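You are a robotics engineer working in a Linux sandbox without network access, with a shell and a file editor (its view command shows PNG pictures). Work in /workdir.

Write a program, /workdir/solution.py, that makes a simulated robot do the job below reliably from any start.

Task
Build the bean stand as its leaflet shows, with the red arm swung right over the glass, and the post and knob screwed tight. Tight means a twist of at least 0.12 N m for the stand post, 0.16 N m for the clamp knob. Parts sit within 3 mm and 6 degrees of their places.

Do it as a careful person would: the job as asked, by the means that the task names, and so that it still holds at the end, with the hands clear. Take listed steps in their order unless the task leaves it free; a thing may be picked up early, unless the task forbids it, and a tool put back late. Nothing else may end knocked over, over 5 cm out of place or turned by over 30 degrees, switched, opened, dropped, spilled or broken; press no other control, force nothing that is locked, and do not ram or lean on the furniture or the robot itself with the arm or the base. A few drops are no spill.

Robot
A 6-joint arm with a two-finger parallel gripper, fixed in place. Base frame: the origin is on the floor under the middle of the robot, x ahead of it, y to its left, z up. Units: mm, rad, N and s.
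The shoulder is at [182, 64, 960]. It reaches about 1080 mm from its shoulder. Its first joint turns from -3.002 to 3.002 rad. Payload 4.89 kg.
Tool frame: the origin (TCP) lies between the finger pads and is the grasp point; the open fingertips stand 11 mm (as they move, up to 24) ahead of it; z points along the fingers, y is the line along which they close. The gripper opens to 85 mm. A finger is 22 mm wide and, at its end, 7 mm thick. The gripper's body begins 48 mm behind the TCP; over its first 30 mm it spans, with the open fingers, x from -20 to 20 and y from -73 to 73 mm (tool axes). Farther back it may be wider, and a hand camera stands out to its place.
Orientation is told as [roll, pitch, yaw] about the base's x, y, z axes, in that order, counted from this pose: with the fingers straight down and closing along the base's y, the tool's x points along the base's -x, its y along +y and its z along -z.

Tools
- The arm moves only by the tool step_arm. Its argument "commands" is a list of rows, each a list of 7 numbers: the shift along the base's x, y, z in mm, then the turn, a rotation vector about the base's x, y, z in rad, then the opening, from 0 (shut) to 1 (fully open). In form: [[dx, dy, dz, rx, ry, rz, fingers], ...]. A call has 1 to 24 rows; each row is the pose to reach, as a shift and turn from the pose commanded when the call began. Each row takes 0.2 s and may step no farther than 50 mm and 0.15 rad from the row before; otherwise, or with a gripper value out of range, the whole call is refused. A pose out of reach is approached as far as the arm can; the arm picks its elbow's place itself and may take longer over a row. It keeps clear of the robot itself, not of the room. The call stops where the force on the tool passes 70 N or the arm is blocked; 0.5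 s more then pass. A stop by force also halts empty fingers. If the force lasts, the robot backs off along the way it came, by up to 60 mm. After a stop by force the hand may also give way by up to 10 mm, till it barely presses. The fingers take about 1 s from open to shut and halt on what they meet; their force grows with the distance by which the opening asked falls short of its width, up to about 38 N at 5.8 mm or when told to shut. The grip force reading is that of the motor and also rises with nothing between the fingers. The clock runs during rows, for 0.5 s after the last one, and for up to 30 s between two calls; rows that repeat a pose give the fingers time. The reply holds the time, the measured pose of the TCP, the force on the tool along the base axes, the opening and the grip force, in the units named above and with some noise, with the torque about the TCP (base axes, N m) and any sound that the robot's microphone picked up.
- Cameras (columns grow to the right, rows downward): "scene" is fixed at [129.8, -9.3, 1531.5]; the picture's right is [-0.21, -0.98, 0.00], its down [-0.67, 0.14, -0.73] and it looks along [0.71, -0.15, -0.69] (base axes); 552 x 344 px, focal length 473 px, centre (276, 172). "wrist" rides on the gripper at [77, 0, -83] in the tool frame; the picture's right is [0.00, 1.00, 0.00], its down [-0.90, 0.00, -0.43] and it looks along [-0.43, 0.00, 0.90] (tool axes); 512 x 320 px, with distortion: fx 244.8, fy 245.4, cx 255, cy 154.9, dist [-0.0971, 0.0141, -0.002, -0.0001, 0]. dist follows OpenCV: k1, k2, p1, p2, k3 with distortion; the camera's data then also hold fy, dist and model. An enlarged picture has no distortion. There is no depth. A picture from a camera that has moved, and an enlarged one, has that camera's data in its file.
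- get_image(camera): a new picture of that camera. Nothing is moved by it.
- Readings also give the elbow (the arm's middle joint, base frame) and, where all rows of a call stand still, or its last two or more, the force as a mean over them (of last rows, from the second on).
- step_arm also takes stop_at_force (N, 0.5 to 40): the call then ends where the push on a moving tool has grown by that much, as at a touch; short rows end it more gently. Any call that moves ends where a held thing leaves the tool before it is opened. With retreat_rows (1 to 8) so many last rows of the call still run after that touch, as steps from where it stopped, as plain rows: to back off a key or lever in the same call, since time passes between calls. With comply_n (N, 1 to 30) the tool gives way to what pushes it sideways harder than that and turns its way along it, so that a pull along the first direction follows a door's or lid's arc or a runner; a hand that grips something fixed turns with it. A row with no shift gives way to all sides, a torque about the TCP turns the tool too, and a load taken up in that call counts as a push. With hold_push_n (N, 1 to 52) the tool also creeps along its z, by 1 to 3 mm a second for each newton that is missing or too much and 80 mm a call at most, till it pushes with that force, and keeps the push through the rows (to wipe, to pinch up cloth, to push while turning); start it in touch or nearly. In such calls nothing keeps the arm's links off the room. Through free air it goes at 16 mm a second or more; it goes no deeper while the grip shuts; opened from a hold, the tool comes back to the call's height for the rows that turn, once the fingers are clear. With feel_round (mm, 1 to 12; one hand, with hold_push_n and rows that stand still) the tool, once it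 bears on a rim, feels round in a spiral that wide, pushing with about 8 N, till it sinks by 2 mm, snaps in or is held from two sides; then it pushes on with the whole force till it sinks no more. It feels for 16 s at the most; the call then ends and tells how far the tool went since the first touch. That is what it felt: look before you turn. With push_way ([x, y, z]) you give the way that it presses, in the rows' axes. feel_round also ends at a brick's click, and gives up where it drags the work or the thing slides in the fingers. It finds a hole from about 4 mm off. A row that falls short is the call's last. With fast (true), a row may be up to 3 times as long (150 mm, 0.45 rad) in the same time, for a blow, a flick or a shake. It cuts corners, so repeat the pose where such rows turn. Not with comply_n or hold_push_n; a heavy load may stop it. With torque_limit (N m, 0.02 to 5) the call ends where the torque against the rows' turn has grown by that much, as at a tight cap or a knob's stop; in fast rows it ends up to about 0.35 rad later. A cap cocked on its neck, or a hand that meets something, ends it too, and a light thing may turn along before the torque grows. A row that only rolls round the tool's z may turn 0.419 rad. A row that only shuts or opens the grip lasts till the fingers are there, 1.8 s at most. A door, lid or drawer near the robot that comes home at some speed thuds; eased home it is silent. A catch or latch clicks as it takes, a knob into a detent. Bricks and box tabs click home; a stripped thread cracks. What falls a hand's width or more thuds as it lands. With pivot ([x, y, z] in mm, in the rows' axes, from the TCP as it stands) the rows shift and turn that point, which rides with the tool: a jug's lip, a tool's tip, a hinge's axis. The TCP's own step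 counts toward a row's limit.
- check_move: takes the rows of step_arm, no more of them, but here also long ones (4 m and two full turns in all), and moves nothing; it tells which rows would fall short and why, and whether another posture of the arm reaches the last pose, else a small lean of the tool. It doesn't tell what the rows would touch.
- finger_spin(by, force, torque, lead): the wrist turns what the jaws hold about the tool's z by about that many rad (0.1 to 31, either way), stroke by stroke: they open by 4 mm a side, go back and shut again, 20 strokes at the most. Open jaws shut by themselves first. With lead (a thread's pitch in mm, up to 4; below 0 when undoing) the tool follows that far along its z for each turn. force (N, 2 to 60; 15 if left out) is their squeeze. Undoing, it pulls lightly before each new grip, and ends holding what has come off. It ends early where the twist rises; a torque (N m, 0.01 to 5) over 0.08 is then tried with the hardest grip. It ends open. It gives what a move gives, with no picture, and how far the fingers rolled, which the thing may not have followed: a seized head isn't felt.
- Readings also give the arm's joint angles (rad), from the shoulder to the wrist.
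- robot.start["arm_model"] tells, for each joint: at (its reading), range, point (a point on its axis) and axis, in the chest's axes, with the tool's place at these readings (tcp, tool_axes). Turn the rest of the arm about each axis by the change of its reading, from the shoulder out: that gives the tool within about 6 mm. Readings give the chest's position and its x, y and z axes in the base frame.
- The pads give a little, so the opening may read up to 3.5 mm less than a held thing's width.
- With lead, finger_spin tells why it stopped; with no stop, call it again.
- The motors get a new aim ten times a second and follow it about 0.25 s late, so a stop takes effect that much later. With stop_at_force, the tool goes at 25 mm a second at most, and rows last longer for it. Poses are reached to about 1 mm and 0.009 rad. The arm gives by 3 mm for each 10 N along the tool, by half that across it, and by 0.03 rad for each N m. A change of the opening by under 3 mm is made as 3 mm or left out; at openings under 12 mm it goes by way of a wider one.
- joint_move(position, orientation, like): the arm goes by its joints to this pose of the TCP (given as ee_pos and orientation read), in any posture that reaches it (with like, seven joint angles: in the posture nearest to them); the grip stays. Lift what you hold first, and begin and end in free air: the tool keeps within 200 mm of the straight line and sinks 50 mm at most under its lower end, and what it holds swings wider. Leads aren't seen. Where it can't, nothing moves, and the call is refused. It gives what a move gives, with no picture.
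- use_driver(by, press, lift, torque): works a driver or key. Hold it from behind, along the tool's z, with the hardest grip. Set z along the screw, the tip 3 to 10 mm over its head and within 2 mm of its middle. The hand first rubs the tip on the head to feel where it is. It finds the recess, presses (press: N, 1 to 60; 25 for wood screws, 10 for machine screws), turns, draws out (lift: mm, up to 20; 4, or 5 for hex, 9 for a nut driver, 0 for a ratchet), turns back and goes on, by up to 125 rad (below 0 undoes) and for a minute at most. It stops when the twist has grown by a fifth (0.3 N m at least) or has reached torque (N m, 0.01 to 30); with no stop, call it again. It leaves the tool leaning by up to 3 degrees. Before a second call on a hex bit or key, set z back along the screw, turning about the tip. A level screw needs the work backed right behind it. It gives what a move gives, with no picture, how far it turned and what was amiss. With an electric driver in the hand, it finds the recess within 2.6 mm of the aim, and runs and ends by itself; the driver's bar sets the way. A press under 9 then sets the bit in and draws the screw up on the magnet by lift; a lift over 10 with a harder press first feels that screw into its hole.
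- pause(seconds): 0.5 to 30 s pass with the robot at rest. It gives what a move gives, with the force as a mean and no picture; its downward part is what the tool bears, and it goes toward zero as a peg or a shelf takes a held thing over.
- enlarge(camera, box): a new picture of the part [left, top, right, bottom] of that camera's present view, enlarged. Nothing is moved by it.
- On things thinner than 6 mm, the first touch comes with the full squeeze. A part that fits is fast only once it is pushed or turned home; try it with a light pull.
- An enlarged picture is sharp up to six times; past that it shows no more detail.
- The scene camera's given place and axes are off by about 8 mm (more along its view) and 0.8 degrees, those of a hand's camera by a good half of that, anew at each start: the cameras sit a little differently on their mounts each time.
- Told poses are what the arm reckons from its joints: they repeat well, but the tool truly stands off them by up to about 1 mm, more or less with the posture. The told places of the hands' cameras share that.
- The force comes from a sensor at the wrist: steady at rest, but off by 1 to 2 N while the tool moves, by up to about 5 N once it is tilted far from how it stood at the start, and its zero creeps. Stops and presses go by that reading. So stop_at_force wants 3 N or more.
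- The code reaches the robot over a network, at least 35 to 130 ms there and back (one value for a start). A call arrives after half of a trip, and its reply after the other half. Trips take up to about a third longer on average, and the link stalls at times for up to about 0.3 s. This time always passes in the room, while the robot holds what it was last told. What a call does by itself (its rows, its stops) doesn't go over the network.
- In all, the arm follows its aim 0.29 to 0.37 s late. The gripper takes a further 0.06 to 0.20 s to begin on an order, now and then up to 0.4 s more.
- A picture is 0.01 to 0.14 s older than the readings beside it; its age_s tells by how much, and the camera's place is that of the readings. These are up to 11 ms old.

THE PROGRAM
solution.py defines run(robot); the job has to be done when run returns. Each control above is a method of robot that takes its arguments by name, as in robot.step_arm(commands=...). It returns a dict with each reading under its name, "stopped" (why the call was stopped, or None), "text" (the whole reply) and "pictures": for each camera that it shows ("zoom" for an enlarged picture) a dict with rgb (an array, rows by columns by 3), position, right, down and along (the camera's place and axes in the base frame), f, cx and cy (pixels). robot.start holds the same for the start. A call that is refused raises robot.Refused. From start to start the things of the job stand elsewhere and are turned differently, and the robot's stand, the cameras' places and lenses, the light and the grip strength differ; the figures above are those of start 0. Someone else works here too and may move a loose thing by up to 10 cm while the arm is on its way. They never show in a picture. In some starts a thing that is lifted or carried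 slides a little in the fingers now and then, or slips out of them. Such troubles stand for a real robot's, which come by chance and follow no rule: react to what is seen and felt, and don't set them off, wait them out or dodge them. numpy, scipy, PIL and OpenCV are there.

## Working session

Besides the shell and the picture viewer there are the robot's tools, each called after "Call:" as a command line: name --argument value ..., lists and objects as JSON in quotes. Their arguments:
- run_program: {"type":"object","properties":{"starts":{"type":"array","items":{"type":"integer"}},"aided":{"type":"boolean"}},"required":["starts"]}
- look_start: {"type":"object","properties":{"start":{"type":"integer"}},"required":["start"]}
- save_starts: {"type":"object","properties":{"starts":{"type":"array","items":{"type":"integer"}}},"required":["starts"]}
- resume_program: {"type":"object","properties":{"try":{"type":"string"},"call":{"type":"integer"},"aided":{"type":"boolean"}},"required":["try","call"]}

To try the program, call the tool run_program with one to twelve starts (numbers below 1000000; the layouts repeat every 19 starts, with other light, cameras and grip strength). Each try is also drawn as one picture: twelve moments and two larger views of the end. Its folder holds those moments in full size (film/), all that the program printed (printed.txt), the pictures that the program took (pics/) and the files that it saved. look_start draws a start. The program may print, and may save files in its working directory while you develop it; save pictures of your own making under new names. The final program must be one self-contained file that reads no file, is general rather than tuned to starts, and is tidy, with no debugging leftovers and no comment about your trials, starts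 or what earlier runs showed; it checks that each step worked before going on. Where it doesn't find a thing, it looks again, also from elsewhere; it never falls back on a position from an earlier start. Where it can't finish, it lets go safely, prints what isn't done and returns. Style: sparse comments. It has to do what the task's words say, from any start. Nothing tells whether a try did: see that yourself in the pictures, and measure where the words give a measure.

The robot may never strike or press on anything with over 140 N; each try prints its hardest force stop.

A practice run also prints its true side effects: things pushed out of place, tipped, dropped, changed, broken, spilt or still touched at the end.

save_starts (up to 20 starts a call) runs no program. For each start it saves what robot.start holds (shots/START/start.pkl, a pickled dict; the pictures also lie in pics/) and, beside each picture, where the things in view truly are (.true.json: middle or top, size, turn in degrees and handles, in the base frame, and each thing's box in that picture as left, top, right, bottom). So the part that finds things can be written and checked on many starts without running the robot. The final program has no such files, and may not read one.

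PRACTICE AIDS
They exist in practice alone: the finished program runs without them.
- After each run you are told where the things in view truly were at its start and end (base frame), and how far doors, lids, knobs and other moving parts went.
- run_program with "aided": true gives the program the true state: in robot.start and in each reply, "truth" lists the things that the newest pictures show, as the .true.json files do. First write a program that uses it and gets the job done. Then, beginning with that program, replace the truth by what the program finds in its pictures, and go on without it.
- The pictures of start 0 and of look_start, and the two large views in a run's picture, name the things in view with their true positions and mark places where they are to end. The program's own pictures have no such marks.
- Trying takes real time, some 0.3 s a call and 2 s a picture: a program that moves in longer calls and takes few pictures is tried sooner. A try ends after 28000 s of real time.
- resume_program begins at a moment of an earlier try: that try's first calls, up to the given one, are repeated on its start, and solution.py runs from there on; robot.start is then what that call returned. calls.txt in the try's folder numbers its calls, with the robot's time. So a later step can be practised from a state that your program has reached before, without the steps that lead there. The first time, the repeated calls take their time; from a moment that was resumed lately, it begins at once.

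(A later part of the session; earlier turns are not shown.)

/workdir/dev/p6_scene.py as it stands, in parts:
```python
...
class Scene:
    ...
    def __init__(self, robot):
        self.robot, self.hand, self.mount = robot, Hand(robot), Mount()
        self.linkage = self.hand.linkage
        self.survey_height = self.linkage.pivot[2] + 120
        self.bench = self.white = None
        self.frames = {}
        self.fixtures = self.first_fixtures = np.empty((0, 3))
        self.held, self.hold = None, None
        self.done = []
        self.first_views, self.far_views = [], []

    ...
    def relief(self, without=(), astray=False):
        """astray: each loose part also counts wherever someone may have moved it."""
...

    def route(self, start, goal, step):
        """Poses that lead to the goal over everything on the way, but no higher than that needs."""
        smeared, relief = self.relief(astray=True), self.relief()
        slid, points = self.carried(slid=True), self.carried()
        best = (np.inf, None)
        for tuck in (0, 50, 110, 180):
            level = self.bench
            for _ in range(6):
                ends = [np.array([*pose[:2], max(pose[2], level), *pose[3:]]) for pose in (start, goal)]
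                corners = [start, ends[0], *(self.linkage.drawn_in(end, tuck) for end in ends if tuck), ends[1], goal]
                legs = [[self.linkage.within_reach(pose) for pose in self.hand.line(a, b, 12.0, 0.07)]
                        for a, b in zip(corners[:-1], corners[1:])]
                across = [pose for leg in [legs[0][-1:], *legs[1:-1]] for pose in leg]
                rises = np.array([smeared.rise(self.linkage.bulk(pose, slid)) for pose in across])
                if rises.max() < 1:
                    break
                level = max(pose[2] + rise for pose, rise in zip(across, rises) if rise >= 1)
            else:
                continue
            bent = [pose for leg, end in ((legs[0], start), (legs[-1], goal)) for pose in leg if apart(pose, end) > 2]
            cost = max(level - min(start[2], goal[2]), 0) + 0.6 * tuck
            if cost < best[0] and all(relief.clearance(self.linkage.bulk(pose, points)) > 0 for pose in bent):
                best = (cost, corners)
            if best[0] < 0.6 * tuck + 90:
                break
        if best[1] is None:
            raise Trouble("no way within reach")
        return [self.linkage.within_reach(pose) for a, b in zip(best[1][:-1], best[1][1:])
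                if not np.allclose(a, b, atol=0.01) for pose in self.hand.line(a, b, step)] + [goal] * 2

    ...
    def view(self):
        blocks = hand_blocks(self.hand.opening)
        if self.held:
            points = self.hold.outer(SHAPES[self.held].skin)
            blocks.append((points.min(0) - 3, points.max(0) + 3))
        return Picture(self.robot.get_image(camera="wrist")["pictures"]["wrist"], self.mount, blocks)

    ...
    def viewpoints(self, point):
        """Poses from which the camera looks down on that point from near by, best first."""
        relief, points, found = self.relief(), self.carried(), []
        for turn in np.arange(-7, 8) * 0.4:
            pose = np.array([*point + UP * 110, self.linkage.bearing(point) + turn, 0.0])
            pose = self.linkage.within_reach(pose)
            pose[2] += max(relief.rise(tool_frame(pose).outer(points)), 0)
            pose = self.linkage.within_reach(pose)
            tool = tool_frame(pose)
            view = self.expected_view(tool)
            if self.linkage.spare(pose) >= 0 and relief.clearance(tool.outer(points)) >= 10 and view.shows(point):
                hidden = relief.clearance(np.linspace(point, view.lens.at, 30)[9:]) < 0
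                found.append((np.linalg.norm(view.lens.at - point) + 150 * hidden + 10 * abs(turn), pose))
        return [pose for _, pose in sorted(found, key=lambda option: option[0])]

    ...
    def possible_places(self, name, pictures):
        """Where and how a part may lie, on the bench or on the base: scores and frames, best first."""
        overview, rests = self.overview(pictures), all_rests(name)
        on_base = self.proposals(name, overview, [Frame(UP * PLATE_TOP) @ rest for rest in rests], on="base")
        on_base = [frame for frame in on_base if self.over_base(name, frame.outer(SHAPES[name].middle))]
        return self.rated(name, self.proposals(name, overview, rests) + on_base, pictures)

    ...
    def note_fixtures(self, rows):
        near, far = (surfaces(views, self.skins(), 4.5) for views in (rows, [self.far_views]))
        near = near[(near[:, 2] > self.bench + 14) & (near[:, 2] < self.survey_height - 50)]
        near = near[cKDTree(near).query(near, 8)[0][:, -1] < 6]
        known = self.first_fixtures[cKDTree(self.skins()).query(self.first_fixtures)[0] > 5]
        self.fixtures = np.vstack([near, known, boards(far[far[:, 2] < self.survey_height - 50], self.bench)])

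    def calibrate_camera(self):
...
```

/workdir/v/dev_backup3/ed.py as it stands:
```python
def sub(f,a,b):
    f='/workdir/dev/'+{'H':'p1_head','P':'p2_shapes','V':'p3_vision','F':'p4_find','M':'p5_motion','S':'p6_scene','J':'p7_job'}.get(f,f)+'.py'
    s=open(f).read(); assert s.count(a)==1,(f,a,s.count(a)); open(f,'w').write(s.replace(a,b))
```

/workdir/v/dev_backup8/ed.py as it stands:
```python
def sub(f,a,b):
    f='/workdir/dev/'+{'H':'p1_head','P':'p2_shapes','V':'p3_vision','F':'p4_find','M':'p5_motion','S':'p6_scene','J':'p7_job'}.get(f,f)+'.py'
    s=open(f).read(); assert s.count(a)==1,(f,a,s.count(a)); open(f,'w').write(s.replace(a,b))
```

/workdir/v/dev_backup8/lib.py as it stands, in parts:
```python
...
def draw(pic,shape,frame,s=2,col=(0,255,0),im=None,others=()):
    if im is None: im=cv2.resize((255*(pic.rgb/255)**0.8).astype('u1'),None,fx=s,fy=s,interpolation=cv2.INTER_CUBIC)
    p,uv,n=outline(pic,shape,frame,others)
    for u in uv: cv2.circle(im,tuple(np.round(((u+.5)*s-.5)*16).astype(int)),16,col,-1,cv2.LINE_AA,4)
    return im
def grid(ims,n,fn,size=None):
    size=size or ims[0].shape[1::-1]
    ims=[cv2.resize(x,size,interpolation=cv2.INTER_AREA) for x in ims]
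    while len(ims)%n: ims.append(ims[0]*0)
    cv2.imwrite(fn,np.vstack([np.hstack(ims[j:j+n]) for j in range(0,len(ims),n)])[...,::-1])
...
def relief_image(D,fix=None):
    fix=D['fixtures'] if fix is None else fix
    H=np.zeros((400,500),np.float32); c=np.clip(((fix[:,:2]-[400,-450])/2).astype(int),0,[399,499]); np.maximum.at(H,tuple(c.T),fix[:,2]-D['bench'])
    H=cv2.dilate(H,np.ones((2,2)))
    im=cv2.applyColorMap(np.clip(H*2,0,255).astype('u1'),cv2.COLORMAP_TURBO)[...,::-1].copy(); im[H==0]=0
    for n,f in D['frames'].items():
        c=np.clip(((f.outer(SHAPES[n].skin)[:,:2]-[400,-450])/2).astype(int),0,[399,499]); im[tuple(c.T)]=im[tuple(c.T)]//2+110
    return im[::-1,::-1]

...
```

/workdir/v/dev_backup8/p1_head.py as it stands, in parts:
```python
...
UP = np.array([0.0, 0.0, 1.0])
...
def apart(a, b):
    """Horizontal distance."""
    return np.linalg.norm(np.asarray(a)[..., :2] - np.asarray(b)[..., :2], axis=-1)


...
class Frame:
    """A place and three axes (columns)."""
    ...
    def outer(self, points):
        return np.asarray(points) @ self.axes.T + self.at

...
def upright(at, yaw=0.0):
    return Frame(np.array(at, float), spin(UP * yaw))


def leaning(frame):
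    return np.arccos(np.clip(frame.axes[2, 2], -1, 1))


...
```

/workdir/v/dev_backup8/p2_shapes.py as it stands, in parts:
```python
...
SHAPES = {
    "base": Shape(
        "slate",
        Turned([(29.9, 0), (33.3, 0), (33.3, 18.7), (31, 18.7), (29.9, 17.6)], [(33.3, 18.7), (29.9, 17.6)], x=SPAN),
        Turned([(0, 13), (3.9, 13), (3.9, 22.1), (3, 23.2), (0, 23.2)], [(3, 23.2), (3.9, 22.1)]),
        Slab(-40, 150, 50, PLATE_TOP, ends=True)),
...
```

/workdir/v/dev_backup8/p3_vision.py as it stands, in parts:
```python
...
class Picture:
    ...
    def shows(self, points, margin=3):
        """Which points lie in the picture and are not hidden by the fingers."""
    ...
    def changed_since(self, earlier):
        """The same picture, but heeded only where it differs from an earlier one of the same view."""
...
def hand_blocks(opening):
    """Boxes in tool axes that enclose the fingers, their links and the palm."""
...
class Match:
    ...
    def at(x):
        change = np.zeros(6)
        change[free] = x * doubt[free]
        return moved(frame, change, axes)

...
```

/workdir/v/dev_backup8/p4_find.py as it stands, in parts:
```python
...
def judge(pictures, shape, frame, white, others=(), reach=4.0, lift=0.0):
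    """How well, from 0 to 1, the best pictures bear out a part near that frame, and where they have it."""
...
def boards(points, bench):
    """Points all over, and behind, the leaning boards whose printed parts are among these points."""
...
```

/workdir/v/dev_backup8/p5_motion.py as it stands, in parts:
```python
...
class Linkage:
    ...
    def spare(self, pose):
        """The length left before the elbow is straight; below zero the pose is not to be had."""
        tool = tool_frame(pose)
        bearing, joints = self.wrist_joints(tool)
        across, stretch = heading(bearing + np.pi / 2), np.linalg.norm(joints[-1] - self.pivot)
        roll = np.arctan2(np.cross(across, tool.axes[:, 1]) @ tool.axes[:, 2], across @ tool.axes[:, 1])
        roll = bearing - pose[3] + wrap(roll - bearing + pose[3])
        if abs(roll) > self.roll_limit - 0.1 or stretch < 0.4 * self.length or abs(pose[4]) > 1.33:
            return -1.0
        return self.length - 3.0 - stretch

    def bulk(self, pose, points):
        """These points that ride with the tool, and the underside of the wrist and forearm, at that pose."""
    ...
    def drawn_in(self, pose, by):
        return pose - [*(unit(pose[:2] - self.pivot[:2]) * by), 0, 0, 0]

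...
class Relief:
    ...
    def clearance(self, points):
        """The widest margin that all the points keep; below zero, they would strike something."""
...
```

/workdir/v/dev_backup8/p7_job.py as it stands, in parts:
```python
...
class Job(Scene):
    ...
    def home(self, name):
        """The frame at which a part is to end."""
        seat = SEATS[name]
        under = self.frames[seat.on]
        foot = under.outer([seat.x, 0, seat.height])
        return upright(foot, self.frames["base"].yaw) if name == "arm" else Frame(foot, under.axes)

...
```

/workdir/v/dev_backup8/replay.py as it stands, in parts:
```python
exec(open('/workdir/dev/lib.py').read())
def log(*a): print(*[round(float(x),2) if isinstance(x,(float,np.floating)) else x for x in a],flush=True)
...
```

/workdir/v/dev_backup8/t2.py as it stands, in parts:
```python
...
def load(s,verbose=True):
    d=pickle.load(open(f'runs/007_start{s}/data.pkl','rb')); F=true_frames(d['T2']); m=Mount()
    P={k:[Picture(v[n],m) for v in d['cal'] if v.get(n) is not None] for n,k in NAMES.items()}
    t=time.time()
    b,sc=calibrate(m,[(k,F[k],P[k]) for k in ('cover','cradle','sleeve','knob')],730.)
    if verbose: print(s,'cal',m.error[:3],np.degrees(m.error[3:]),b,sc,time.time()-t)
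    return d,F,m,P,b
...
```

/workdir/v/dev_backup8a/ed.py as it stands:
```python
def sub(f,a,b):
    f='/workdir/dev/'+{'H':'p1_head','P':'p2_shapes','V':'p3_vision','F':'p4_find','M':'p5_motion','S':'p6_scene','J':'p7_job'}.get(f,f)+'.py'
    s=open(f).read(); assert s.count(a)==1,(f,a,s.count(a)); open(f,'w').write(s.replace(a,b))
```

View /workdir/v/a.png

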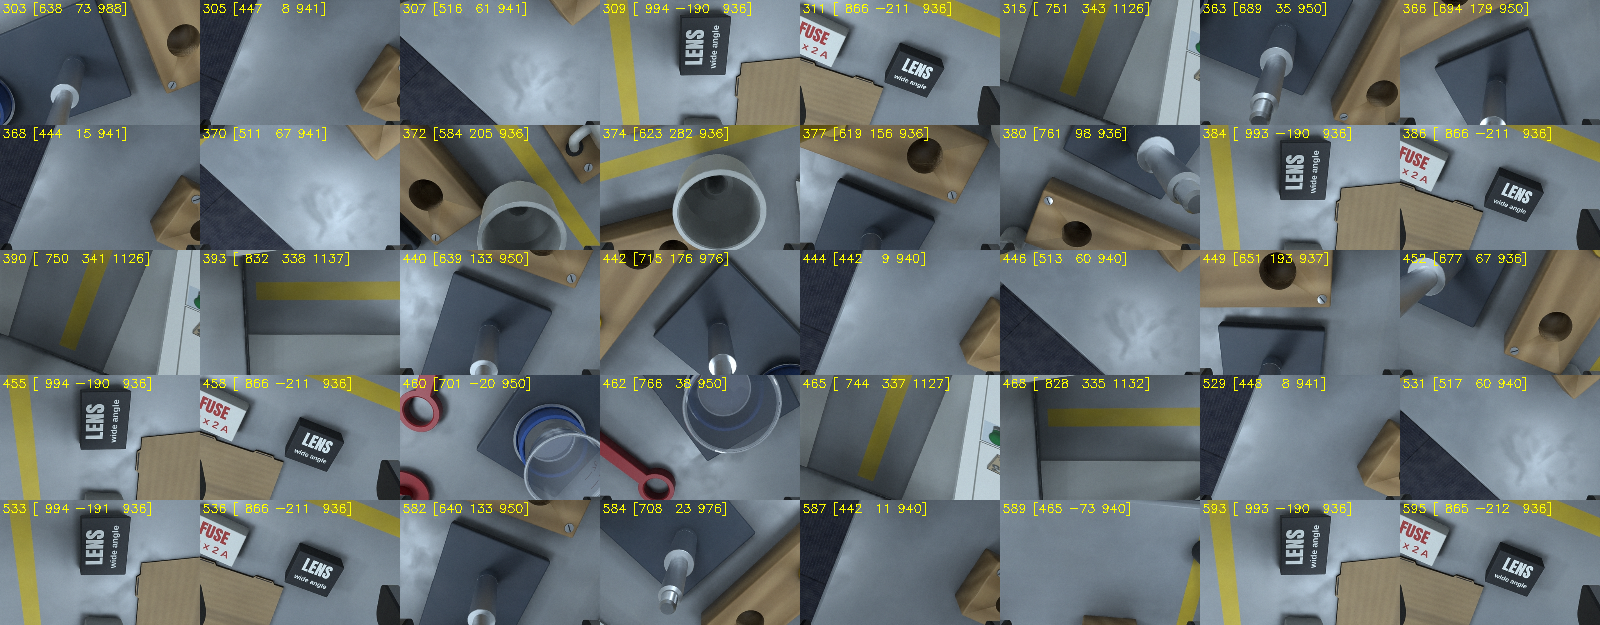

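```bash
cd /workdir; sed -n 1,75p dev/p4_find.py; sed -n 60,94p dev/p3_vision.py; python3 - <<'EOF'
import glob,json,os,numpy as np
fs=sorted(glob.glob('/workdir/runs/069_start30018/pics/*_wrist.json'))
print([os.path.basename(f)[:3] for f in fs][44:110])
EOF
awk '$1>=312 && $1<=324' runs/069_start30018/calls.txt | tr '\n' ';'
```

```text
# ---------------------------------------------------------------- finding the parts

# Ranges of lightness, red over green and blue over green, as logarithms against the bench's colour.
PAINTS = {
    "red": [(-1.3, 0.2), (0.5, 2.0), (-0.2, 0.35)],
    "blue": [(-1.4, 0.0), (-0.6, -0.12), (0.33, 1.3)],
    "yellow": [(-1.2, 0.2), (0.05, 0.33), (-2.2, -0.7)],
    "slate": [(-1.1, -0.3), (-0.2, -0.04), (0.06, 0.3)],
    "black": [(-3.0, -0.4), (-0.08, 0.06), (-0.06, 0.1)],
    "pale": [(-0.35, 0.6), (-0.08, 0.06), (-0.06, 0.1)],
    "white": [(-0.7, 0.8), (-0.08, 0.08), (-0.1, 0.08)],
    "steel": [(-0.6, 0.8), (-0.08, 0.2), (-0.3, 0.08)],
}


def paint_matches(picture, uv, white, paints):
    """For each paint, how well, from 0 to 1, these pixels suit it."""
    red, green, blue = np.moveaxis(np.log(picture.colours(uv) / white + 0.05), -1, 0)
    values = (red + green + blue) / 3, red - green, blue - green
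    heed = 1 if picture.heed is None else picture.colours(uv, picture.heed)
    for paint in paints:
        miss = sum((np.maximum(np.maximum(low - value, value - high), 0) / give) ** 2
                   for value, (low, high), give in zip(values, PAINTS[paint], (0.15, 0.06, 0.06)))
        yield heed / (1 + miss)


class Overview:
    """Pictures laid over one another level by level, as if seen from straight above.

    Its layers: the edges that run in each of several ways, the paints, upright edges, and the weights.
    """

    CELL, LEVEL, WAYS, BORDER = 2.0, 4.0, 8, 80
    ONE, ZERO = 120, 64  # how the layers' values are kept as bytes
    WALLS, WEIGHT = -2, -1

    def __init__(self, pictures, bench, white, low, high):
        self.bench, self.low = bench, np.array(low, float)
        self.size = np.ceil((high - self.low) / self.CELL).astype(int)
        ticks = [np.arange(count + 2 * self.BORDER) for count in self.size]
        self.cells = combinations(*ticks).reshape(len(ticks[0]), -1, 2).astype(np.float32)
        self.sheets = [self.flatten(picture, white) for picture in pictures]
        self.layers, self.weights = {}, {}

    def flatten(self, picture, white):
        """The picture's layers as cast on the bench, packed to spare memory."""
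        eye = picture.lens.at
        grain = (eye[2] - self.bench) / 280
        ticks = np.arange(-100, 101) * 4 * grain
        ground = combinations(eye[0] + ticks, eye[1] + ticks, self.bench).reshape(len(ticks), -1, 3)
        weight = picture.shows(ground) * np.maximum(unit(eye - ground)[..., 2] - 0.5, 0) * 2 / grain
        column, row, columns, rows = cv2.boundingRect((weight > 0).astype(np.uint8))

        def finer(values):
            return cv2.resize(values[row:row + rows, column:column + columns].astype(np.float32), None, fx=4, fy=4)

        uv = finer(picture.pixels(ground))
        flat = picture.colours(uv)
        light = cv2.blur(flat.mean(2), (9, 9))[..., None] + 60
        dx, dy = (cv2.Sobel(flat, -1, *way, scale=0.125) / light for way in ((0, 1), (1, 0)))
        xx, xy, yy = (dx * dx).sum(2), (dx * dy).sum(2), (dy * dy).sum(2)

        def edges(x, y):
            along = ((yy - xx) * (x * x - y * y) - 4 * xy * x * y) / (xx + yy + 0.03 ** 2)
            return cv2.GaussianBlur(np.maximum(along, 0).astype(np.float32), (0, 0), 1.0)

        ways = [edges(*heading(way * np.pi / self.WAYS)[:2]) for way in range(self.WAYS)]
        clutter = cv2.GaussianBlur(np.mean(ways, axis=0), (0, 0), 6)
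        walls = edges(*np.moveaxis(unit(finer(ground - eye)[..., :2]), -1, 0))
        layers = [*(way - clutter for way in ways), *paint_matches(picture, uv, white, PAINTS), walls - clutter, 1]
        weight = cv2.erode(finer(weight), np.ones((7, 7)))
        layers = [np.clip(layer * weight * self.ONE + self.ZERO + 0.5, 0, 255).astype(np.uint8) for layer in layers]
        packed = [zlib.compress(layer.tobytes(), 1) for layer in layers]
        return eye, ground[row, column, :2] - 1.5 * grain, grain, weight.shape, packed
        eye = self.tool.inner(self.lens.at)
        ray = self.tool.inner(points) - eye
        inside &= self.lens.inner(points)[..., 2] > 20
        for low, high in self.blocks:
            with np.errstate(divide="ignore", invalid="ignore"):
                a, b = (low - eye) / ray, (high - eye) / ray
            inside &= np.minimum(a, b).max(-1) > np.minimum(np.maximum(a, b).min(-1), 1.0)
        return inside

    @lru_cache(10)
    def edge_field(self, blur):
        """The colour gradient's outer product, levelled so that faint and strong edges count much alike."""
        light = cv2.blur(self.smooth.mean(2), (9, 9))[..., None] + 60
        dx, dy = (cv2.Sobel(self.smooth, -1, *way, scale=0.125) / light for way in ((1, 0), (0, 1)))
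        product = np.stack([(dx * dx).sum(2), (dx * dy).sum(2), (dy * dy).sum(2)], -1)
        product /= (product[..., 0] + product[..., 2])[..., None] + 0.035 ** 2
        return cv2.GaussianBlur(product, (0, 0), blur)

    def changed_since(self, earlier):
        """The same picture, but heeded only where it differs from an earlier one of the same view."""
        ahead = self.lens.outer(combinations([-250, 0, 250], [-150, 0, 150], 450))
        warp = cv2.estimateAffine2D(earlier.pixels(ahead), self.pixels(ahead))[0]
        then = cv2.warpAffine(earlier.smooth, warp, self.smooth.shape[1::-1], borderMode=cv2.BORDER_REPLICATE)
        now, then = np.log(self.smooth + 30), np.log(then + 30)
        now -= np.median(now - then, axis=(0, 1))
        near = np.ones((5, 5))
        beyond = np.maximum(now - cv2.dilate(then, near), cv2.erode(then, near) - now).max(2)
        picture = copy(self)
        picture.heed = cv2.blur(cv2.dilate(np.float32(cv2.blur(beyond, (3, 3)) > 0.02), near), (5, 5))
        return picture

    def colours(self, uv, image=None):
        flat = uv.reshape(-1, uv.shape[-2], 2).astype(np.float32)
        image = self.smooth if image is None else image
        found = cv2.remap(image, flat, None, cv2.INTER_LINEAR, borderMode=cv2.BORDER_REPLICATE)
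['281', '283', '285', '288', '290', '292', '294', '296', '298', '323', '325', '327', '329', '331', '333', '335', '337', '340', '342', '344', '346', '348', '350', '352', '355', '357', '359', '401', '403', '405', '407', '409', '411', '413', '415', '417', '420', '422', '424', '426', '428', '430', '432', '434', '436', '473', '475', '477', '479', '481', '483', '485', '487', '489', '491', '493', '495', '497', '499', '501', '503', '505', '507', '509', '511', '513']
312 619.9 s get_image;313 642.6 s step_arm;314 642.7 s get_image;315 644.4 s step_arm;316 644.5 s get_image;317 646.2 s step_arm;318 646.3 s get_image;319 648.5 s step_arm;320 648.5 s get_image;321 650.3 s step_arm;322 650.4 s get_image;323 652.1 s step_arm;324 652.2 s get_image;
```

```bash
cd /workdir; sed -n 76,149p dev/p4_find.py; cat > dev/t51.py <<'EOF'
exec(open('/workdir/dev/lib.py').read())
d=pickle.load(open('/workdir/runs/070_start30018/survey2.pkl','rb'))
class R: start=pickle.load(open('/workdir/shots/17/start.pkl','rb'))
J=Job(R); J.mount.error=d['error']; J.white=d['white']; J.bench=d['bench']; J.frames={n:Frame(*v) for n,v in d['frames'].items()}; J.fixtures=d['fixtures']
for n in ('cradle','glass','post'): J.frames[n]=J.home(n); J.done.append(n)
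def pic(f):
    q=json.load(open(f)); q['rgb']=cv2.imread(f[:-4]+'png')[...,::-1]; p=Picture(q,J.mount,hand_blocks(85)); p.k=int(os.path.basename(f)[:3]); return p
fs=sorted(glob.glob('/workdir/runs/069_start30018/pics/*_wrist.json'))
num=lambda f:int(os.path.basename(f)[:3])
first=[pic(f) for f in fs if num(f)<40][1:16]
now=[pic(f) for f in fs if 258<num(f)<300]
print([(p.k,p.told.at.round()) for p in now[:9]], J.linkage.pivot)
J.first_views=first
S=upright([439,42,J.bench])
print('shown in',[p.k for p in now if p.shows(S.outer(UP*15))], 'judge',judge(now,SHAPES['sleeve'],S,J.white)[0])
changed=[p.changed_since(o) for p in now for o in first if np.linalg.norm(o.told.at-p.told.at)<4]
print(len(changed), judge(changed,SHAPES['sleeve'],S,J.white)[0])
for P in (now,changed):
    print([(round(s,2),f.at.round(),round(np.degrees(leaning(f)))) for s,f in J.possible_places('sleeve',P)[:6]])
grid([draw(p,SHAPES['sleeve'],S,1) for p in now if p.shows(S.outer(UP*15))][:3],3,'/workdir/v/a.png')
EOF
python3 dev/t51.py
```

```text
    def overlay(self, level, index, radius=0):
        """With a radius: the lesser of the values that far to the left and right, as each picture sees it."""
        total = np.full(self.cells.shape[:2], -self.ZERO * len(self.sheets), np.int16)
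        for eye, corner, grain, size, packed in self.sheets:
            spread = (eye[2] - self.bench) / max(eye[2] - self.bench - level * self.LEVEL, 20)
            foot = (eye[:2] - self.low) / self.CELL + self.BORDER
            scale = self.CELL * spread / grain
            x, y = (eye[:2] - corner) / grain - foot * scale
            layer = np.frombuffer(zlib.decompress(packed[index]), np.uint8).reshape(size)
            sheet = cv2.warpAffine(layer, np.array([[scale, 0, y], [0, scale, x]]), self.cells.shape[1::-1],
                                   flags=cv2.INTER_LINEAR | cv2.WARP_INVERSE_MAP, borderValue=self.ZERO)
            if radius:
                side = unit(self.cells - foot.astype(np.float32)) * np.float32([1, -1]) * (radius / self.CELL)
                sheet = np.minimum(*(cv2.remap(sheet, self.cells[..., ::-1] + way, None, cv2.INTER_LINEAR,
                                               borderValue=self.ZERO) for way in (side, -side)))
            total += sheet
        return total

    def layer(self, level, index, radius=0):
        if level not in self.weights:
            self.weights[level] = self.overlay(level, self.WEIGHT) + self.ONE // 10
        if (level, index, radius) not in self.layers:
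            mean = self.overlay(level, index, radius) * np.float32(self.ONE) / self.weights[level]
            self.layers[level, index, radius] = np.clip(np.rint(mean), -127, 127).astype(np.int8)
        return self.layers[level, index, radius]

    def gather(self, points, kinds):
        """The mean over these points of their layers, for every place to which they could be shifted."""
        cells = np.round(points / [self.CELL, self.CELL, self.LEVEL]).astype(int) + [self.BORDER, self.BORDER, 0]
        total = np.zeros(self.size, np.int16)
        for (x, y, level), kind in zip(cells, kinds):
            total += self.layer(level, *kind)[x:x + self.size[0], y:y + self.size[1]]
        return total / np.float32(self.ONE * len(points))

    def likely_frames(self, shape, rest, taken, count):
        """The places, away from the points taken, at which a part that rests so suits the pictures best."""
        eye = rest.inner(UP * 3000 + [30, 20, 0])
        points, tangents = shape.edges(eye)
        chosen = np.linspace(0, len(points) - 1, 70).astype(int)
        points, tangents = rest.outer(points[chosen]), tangents[chosen] @ rest.axes.T
        spots = rest.outer(shape.spots[~shape.hides(shape.spots, eye)][::2])
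        paint = [(self.WAYS + list(PAINTS).index(shape.paint),)] * len(spots)
        standing = shape.round and abs(rest.axes[2, 2]) > 0.99
        walls = 0
        if standing and shape.height > 60:
            heights = np.linspace(0.3, 0.85, 4) * shape.height
            radii = [int(round(apart(shape.skin[np.abs(shape.skin[:, 2] - h) < 2], UP).max())) for h in heights]
            walls = self.gather(rest.outer(np.outer(heights, UP)), [(self.WALLS, r) for r in radii])
        best, turn = np.zeros(self.size), np.zeros(self.size)
        for yaw in [0.0] if standing else np.arange(72) * np.pi / 36:
            ways = np.round((np.arctan2(tangents[:, 1], tangents[:, 0]) + yaw) / np.pi * self.WAYS).astype(int)
            turned = upright([0, 0, 0], yaw)
            edges = self.gather(turned.outer(points), zip(ways % self.WAYS))
            score = (edges + walls) * self.gather(turned.outer(spots), paint)
            turn[score > best] = yaw
            best = np.maximum(best, score)
        self.layers.clear()
        peaks = np.argwhere((best == ndimage.maximum_filter(best, 11)) & (best > 0.02))
        frames, least = [], 0
        for peak in peaks[np.argsort(-best[tuple(peaks.T)])]:
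            if len(frames) == count or best[tuple(peak)] < least:
                break
            frame = upright([*(self.low + peak * self.CELL), self.bench], turn[tuple(peak)]) @ rest
            if np.mean(taken.query(frame.outer(shape.spots))[0] < 4) < 0.2:
                frames.append(frame)
                least = least or 0.5 * best[tuple(peak)]
        return frames


def edge_merit(picture, uv, normals, blur):
    """For each set of pixels, by how much more the picture's edges run with the part's than across them."""
    along, across = (edge_support(picture, uv, way, blur).mean(1) for way in (normals, normals[:, ::-1] * [1, -1]))
    return along - across
[(262, array([ 386., -159., 1164.])), (264, array([ 414.,  -81., 1164.])), (266, array([ 423.,   -0., 1164.])), (268, array([ 414.,   81., 1164.])), (270, array([ 387.,  158., 1164.])), (272, array([ 532.,  228., 1164.])), (274, array([ 560.,  154., 1164.])), (276, array([ 578.,   78., 1164.])), (279, array([ 583.,   -0., 1164.]))] [ 60.1   0.1 959.9]
shown in [262, 264, 266, 268, 270, 294, 296, 298] judge 0.5330772006434996
12 0.5328290707241101
[(0.51, array([439.,  41., 731.]), 0), (0.24, array([ 983., -262.,  742.]), 90), (0.22, array([772., 424., 742.]), 90), (0.14, array([825., 372., 742.]), 90), (0.07, array([677., 133., 742.]), 90), (0.02, array([ 945., -217.,  742.]), 90)]
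[(0.51, array([439.,  41., 731.]), 0), (0.13, array([421.,  47., 742.]), 90), (0.1, array([721.,  90., 756.]), 90), (0.08, array([ 981., -233.,  742.]), 90), (0.06, array([697., 151., 742.]), 90), (0.06, array([785., -26., 756.]), 90)]
```

View /workdir/v/a.png

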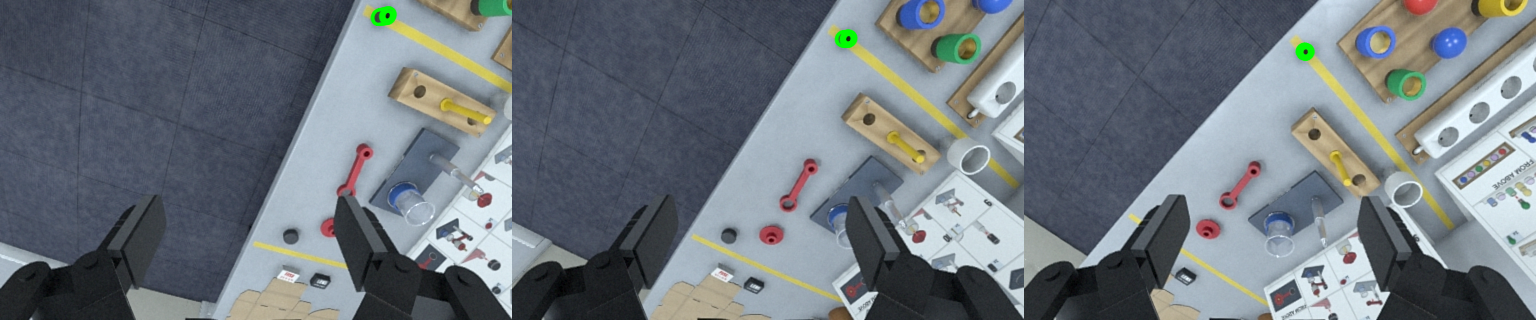

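```bash
cd /workdir; python3 - <<'EOF'
exec(open('dev/ed.py').read())
sub('M','''        if abs(roll) > self.roll_limit - 0.1 or stretch < 0.4 * self.length or abs(pose[4]) > 1.33:
            return -1.0
        return self.length - 3.0 - stretch
''','''        if abs(roll) > self.roll_limit - 0.1 or stretch < 0.24 * self.length or abs(pose[4]) > 1.33:
            return -1.0
        folded = stretch < 0.4 * self.length
        return 1.0 if folded else self.length - 3.0 - stretch
''')
sub('S','''                corners = [start, ends[0], *(self.linkage.drawn_in(end, tuck) for end in ends if tuck), ends[1], goal]
''','''                tucked = [self.linkage.drawn_in(end, np.clip(apart(end, self.linkage.pivot) - 400, 0, tuck))
                          for end in ends if tuck]
                corners = [start, ends[0], *tucked, ends[1], goal]
''')
sub('S','''        self.fixtures = self.first_fixtures = np.empty((0, 3))
''','''        self.fixtures = self.first_fixtures = self.boards = np.empty((0, 3))
''')
sub('S','''        self.fixtures = np.vstack([near, known, boards(far[far[:, 2] < self.survey_height - 50], self.bench)])
''','''        self.boards = boards(far[far[:, 2] < self.survey_height - 50], self.bench)
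        self.fixtures = np.vstack([near, known, self.boards])
''')
sub('S','''    def route(self, start, goal, step):
''','''    def nears_wall(self, points):
        """Whether any point is over or between the tops of the boards, which stand before the wall."""
        tops = self.boards[self.boards[:, 2] > self.bench + 230, :2]
        return len(tops) > 100 and Delaunay(tops[ConvexHull(tops).vertices]).find_simplex(points[:, :2]).max() >= 0

    def route(self, start, goal, step):
''')
sub('S','''            if self.linkage.spare(pose) >= 0 and relief.clearance(tool.outer(points)) >= 10 and view.shows(point):
''','''            if (self.linkage.spare(pose) >= 0 and relief.clearance(tool.outer(points)) >= 10 and view.shows(point)
                    and not self.nears_wall(self.linkage.bulk(pose, points))):
''')
EOF
cat >> dev/t51.py <<'EOF'
J.far_views=[pic(f) for f in fs if num(f)<75][-14:]
J.far_views=[p for p in [pic(f) for f in fs if num(f)<80] if p.told.axes[2,2]>-0.6][:12]; print(len(J.far_views))
J.note_fixtures([now[:5],now[5:12]])
for p in ([439,42],[400,10],[772,424],[825,372],[700,300],[665,230],[983,-262],[850,90],[900,20],[790,4]):
    v=J.viewpoints(np.array([*p,J.bench+15])); print(p,len(v),v and v[0].round(2))
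im=relief_image(J.relief()) if 0 else None
tops=J.boards[J.boards[:,2]>J.bench+230,:2]; print((tops@[.7071,.7071]).min(),(tops@[.7071,.7071]).max(),tops[ConvexHull(tops).vertices].round()[::2].tolist())
EOF
sed -i 's/^for P in (now,changed):/for P in ():/' dev/t51.py; python3 dev/t51.py | tail -12; cat dev/resume2_main.py | tail -8; awk '$1>=222 && $1<=232' runs/069_start30018/calls.txt | tr '\n' ';'
```

```text
12
[439, 42] 15 [439.    42.   855.85  -0.25   0.  ]
[400, 10] 15 [400.    10.   855.85  -0.38   0.  ]
[772, 424] 0 []
[825, 372] 0 []
[700, 300] 15 [700.   300.   855.85   0.65   0.  ]
[665, 230] 15 [665.   230.   855.85   0.15   0.  ]
[983, -262] 15 [ 932.69 -247.71  855.85   -2.82    0.  ]
[850, 90] 15 [850.    90.   855.85  -0.06   0.  ]
[900, 20] 15 [900.    20.   855.85  -0.14   0.  ]
[790, 4] 15 [790.     4.   855.85  -0.18   0.  ]
826.6969807909427 975.766403986994 [[619.0, 759.0], [1533.0, -364.0], [1240.0, 138.0]]
            log('LIES', name, job.frames[name].outer(SHAPES[name].middle), np.degrees(leaning(job.frames[name])), job.frames[name].axes[2], true_middle(name))
            if stands(job.frames[name]): break
            if job.pick(name): job.set_down()
            else: job.drag_clear(name)
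        job.withdraw()
    except Exception as e:
        log(traceback.format_exc()); print('FAILED', repr(e))
RUN, PK, NAME = '064_start9', 'again8', 'cover'
222 446.3 s step_arm;223 446.4 s enlarge;224 446.6 s get_image;225 448.0 s step_arm;226 450.1 s step_arm;227 450.2 s enlarge;228 451.6 s step_arm;229 455.3 s step_arm;230 457.2 s step_arm;231 458.1 s step_arm;232 460.6 s step_arm;
```

```bash
cd /workdir && ls && ls dev v && wc -l dev/p*.py && cat dev/mk.sh && cat dev/final.py
```

```text
__pycache__
dev
pics
runs
shots
solution.py
start0
v
dev:
aided_main.py
board_main.py
cmp27.py
debug.py
drop_main.py
ed.py
exp1.py
final.py
flip_main.py
grid.py
lib.py
main.py
mini.py
mk.sh
notes.py
nudge_main.py
old_job.py
p1_head.py
p2_shapes.py
p3_vision.py
p4_find.py
p5_motion.py
p6_scene.py
p7_job.py
replay.py
resume2_main.py
resume_main.py
seq.py
sum.sh
survey_main.py
t1.py
t10.py
t11.py
t12.py
t13.py
t14.py
t15.py
t16.py
t17.py
t18.py
t19.py
t2.py
t20.py
t21.py
t22.py
t23.py
t24.py
t25.py
t26.py
t27.py
t28.py
t29.py
t3.py
t30.py
t31.py
t32.py
t33.py
t34.py
t35.py
t36.py
t37.py
t38.py
t39.py
t4.py
t40.py
t41.py
t42.py
t43.py
t44.py
t45.py
t46.py
t47.py
t48.py
t49.py
t5.py
t50.py
t51.py
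t6.py
t7.py
t8.py
t9.py
unused.py

v:
1.txt
2.txt
a.png
all0.png
all1.png
b.png
boardpts.pkl
c.png
c0.txt
c1.txt
cur
dev_backup1
dev_backup2
dev_backup3
dev_backup4
dev_backup5
dev_backup6
dev_backup7
dev_backup8
dev_backup8a
final_a.py
final_b.py
final_c.py
final_d.py
m0.pkl
m1.pkl
new0.pkl
new1.pkl
old0.pkl
old1.pkl
probe.py
pts
r88.pkl
solution_debug.py
t37a.txt
t37b.txt
t40a.txt
t40b.txt
t41a.txt
t41b.txt
t42a.txt
t42b.txt
t42c.txt
   113 dev/p1_head.py
   194 dev/p2_shapes.py
   276 dev/p3_vision.py
   283 dev/p4_find.py
   202 dev/p5_motion.py
   426 dev/p6_scene.py
   662 dev/p7_job.py
  2156 total
cd /workdir; cat dev/p[0-9]_*.py dev/debug.py dev/${1:-main}.py > solution.py; python3 -m py_compile solution.py
import glob,re,sys
out=[]
for f in sorted(glob.glob('/workdir/dev/p[0-9]_*.py')):
    for l in open(f):
        if re.match(r'\s*(log|note|keep_close)\(',l): continue
        out.append(l)
s=''.join(out)
s=re.sub(r'\n+(# -{20,})',r'\n\n\n\1',s).rstrip()+'\n'
open(sys.argv[1] if len(sys.argv)>1 else '/workdir/solution.py','w').write(s)
```

```bash
cd /workdir && cat dev/resume_main.py; cat dev/resume2_main.py; cat dev/t42.py; ls runs | tail -30
```

```text
def run(robot):
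    robot = Spy(robot)
    try:
        robot.start['pictures']['wrist'] = robot.get_image(camera='wrist')['pictures']['wrist']
        d, first = (pickle.load(open(f'/workdir/runs/{RUN}/{f}.pkl', 'rb')) for f in (PK, 'survey2'))
        job = Job(robot)
        job.mount.error, job.bench, job.white, job.fixtures = d['error'], d['bench'], d['white'], d['fixtures']
        job.frames = {n: Frame(*f) for n, f in d['frames'].items()}
        job.done = list(d['done'])
        job.first_views = [Picture(p, job.mount, hand_blocks(85)) for r in first['rows'][:2] for p in r]
        places = np.array([f[0][:2] for f in first['frames'].values()])
        spots = combinations(*(np.arange(low, high, 20) for low, high in zip(places.min(0), places.max(0))), job.bench)
        job.free_spots = spots[Delaunay(places).find_simplex(spots[:, :2]) >= 0]
        name = [n for n in SEATS if n not in job.done][0]
        job.frames[name] = upright([*job.hand.pose[:2], job.bench])
        _S[0] = 10
        job.recover(name, Dropped())
        job.persist(name, partial(job.fit, name))
        print('fitted', name)
        job.withdraw()
    except Exception as e:
        log(traceback.format_exc()); print('FAILED', repr(e))
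RUN, PK = '046_start75', 'again10'
def run(robot):
    robot = Spy(robot)
    try:
        robot.start['pictures']['wrist'] = robot.get_image(camera='wrist')['pictures']['wrist']
        d, first = (pickle.load(open(f'/workdir/runs/{RUN}/{f}.pkl', 'rb')) for f in (PK, 'survey2'))
        job = Job(robot)
        job.mount.error, job.bench, job.white, job.fixtures = d['error'], d['bench'], d['white'], d['fixtures']
        job.frames = {n: Frame(*f) for n, f in d['frames'].items()}
        job.done = list(d['done'])
        places = np.array([f[0][:2] for f in first['frames'].values()])
        spots = combinations(*(np.arange(low, high, 20) for low, high in zip(places.min(0), places.max(0))), job.bench)
        job.free_spots = spots[Delaunay(places).find_simplex(spots[:, :2]) >= 0]
        _S[0] = 10
        job.look_again(name := NAME)
        for k in range(6):
            log('LIES', name, job.frames[name].outer(SHAPES[name].middle), np.degrees(leaning(job.frames[name])), job.frames[name].axes[2], true_middle(name))
            if stands(job.frames[name]): break
            if job.pick(name): job.set_down()
            else: job.drag_clear(name)
        job.withdraw()
    except Exception as e:
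        log(traceback.format_exc()); print('FAILED', repr(e))
RUN, PK, NAME = '064_start9', 'again8', 'cover'
import sys
exec(open('/workdir/dev/lib.py').read())
if sys.argv[1]=='old': exec(open('/workdir/v/final_c.py').read())
def log(*a): pass
files={}
for s,f in surveys2().items():
    D=pickle.load(open(f,'rb'))
    if len(D['frames'])==10 and not D.get('done'): files[s%19]=f
for lay,f in sorted(files.items()):
    run=f.split('/')[-2]
    J,D=fake_job(run,'survey2')
    J.done=[]; out=[]; t=time.time()
    for name in SEATS:
        try:
            hold,yaw=J.choose_grasp(name,GRASPS[name],22,lambda h:J.choose_place(name,h)[0])
            c,py=J.choose_place(name,hold)
            a=pose_for(hold,J.frames[name].at,yaw); J.held,J.hold=name,hold
            b=pose_for(hold,J.home(name).at+UP*J.hover(name),py)
            J.hand.reading=dict(J.hand.reading,grip_width=GRASPS[name].width)
            R=J.route(a,b,32)
            print(lay,name,f't{hold_tilt(hold):.2f} c{c:.0f} y{yaw:.2f} {py:.2f} n{len(R)} h{max(p[2] for p in R):.0f}')
        except Trouble as e:
            print(lay,name,f'!!{type(e).__name__}')
        J.held=None; J.frames[name]=J.home(name); J.done.append(name)
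        if name in('knob','rod','cover'):
            n,g={'knob':('arm',ARM_BY_ITS_RING),'rod':('rod',GRASPS['rod']),'cover':('cover',COVER_WITH_THE_HOPPER)}[name]
            try: h,y=J.choose_grasp(n,g,18); print(lay,'swing',n,f'{hold_tilt(h):.2f} {y:.2f}')
            except Trouble: print(lay,'swing',n,'!!')
    print(lay,round(time.time()-t,1),file=sys.stderr)
066_start6
067_start1
067_start11
067_start13
067_start5
068_start30001
068_start30002
068_start30003
068_start30004
068_start30005
068_start30006
068_start30007
068_start30008
068_start30009
068_start30010
068_start30011
068_start30012
069_start30013
069_start30014
069_start30015
069_start30016
069_start30017
069_start30018
069_start30019
069_start41234
069_start52347
069_start63451
069_start74569
069_start85673
070_start30018
```

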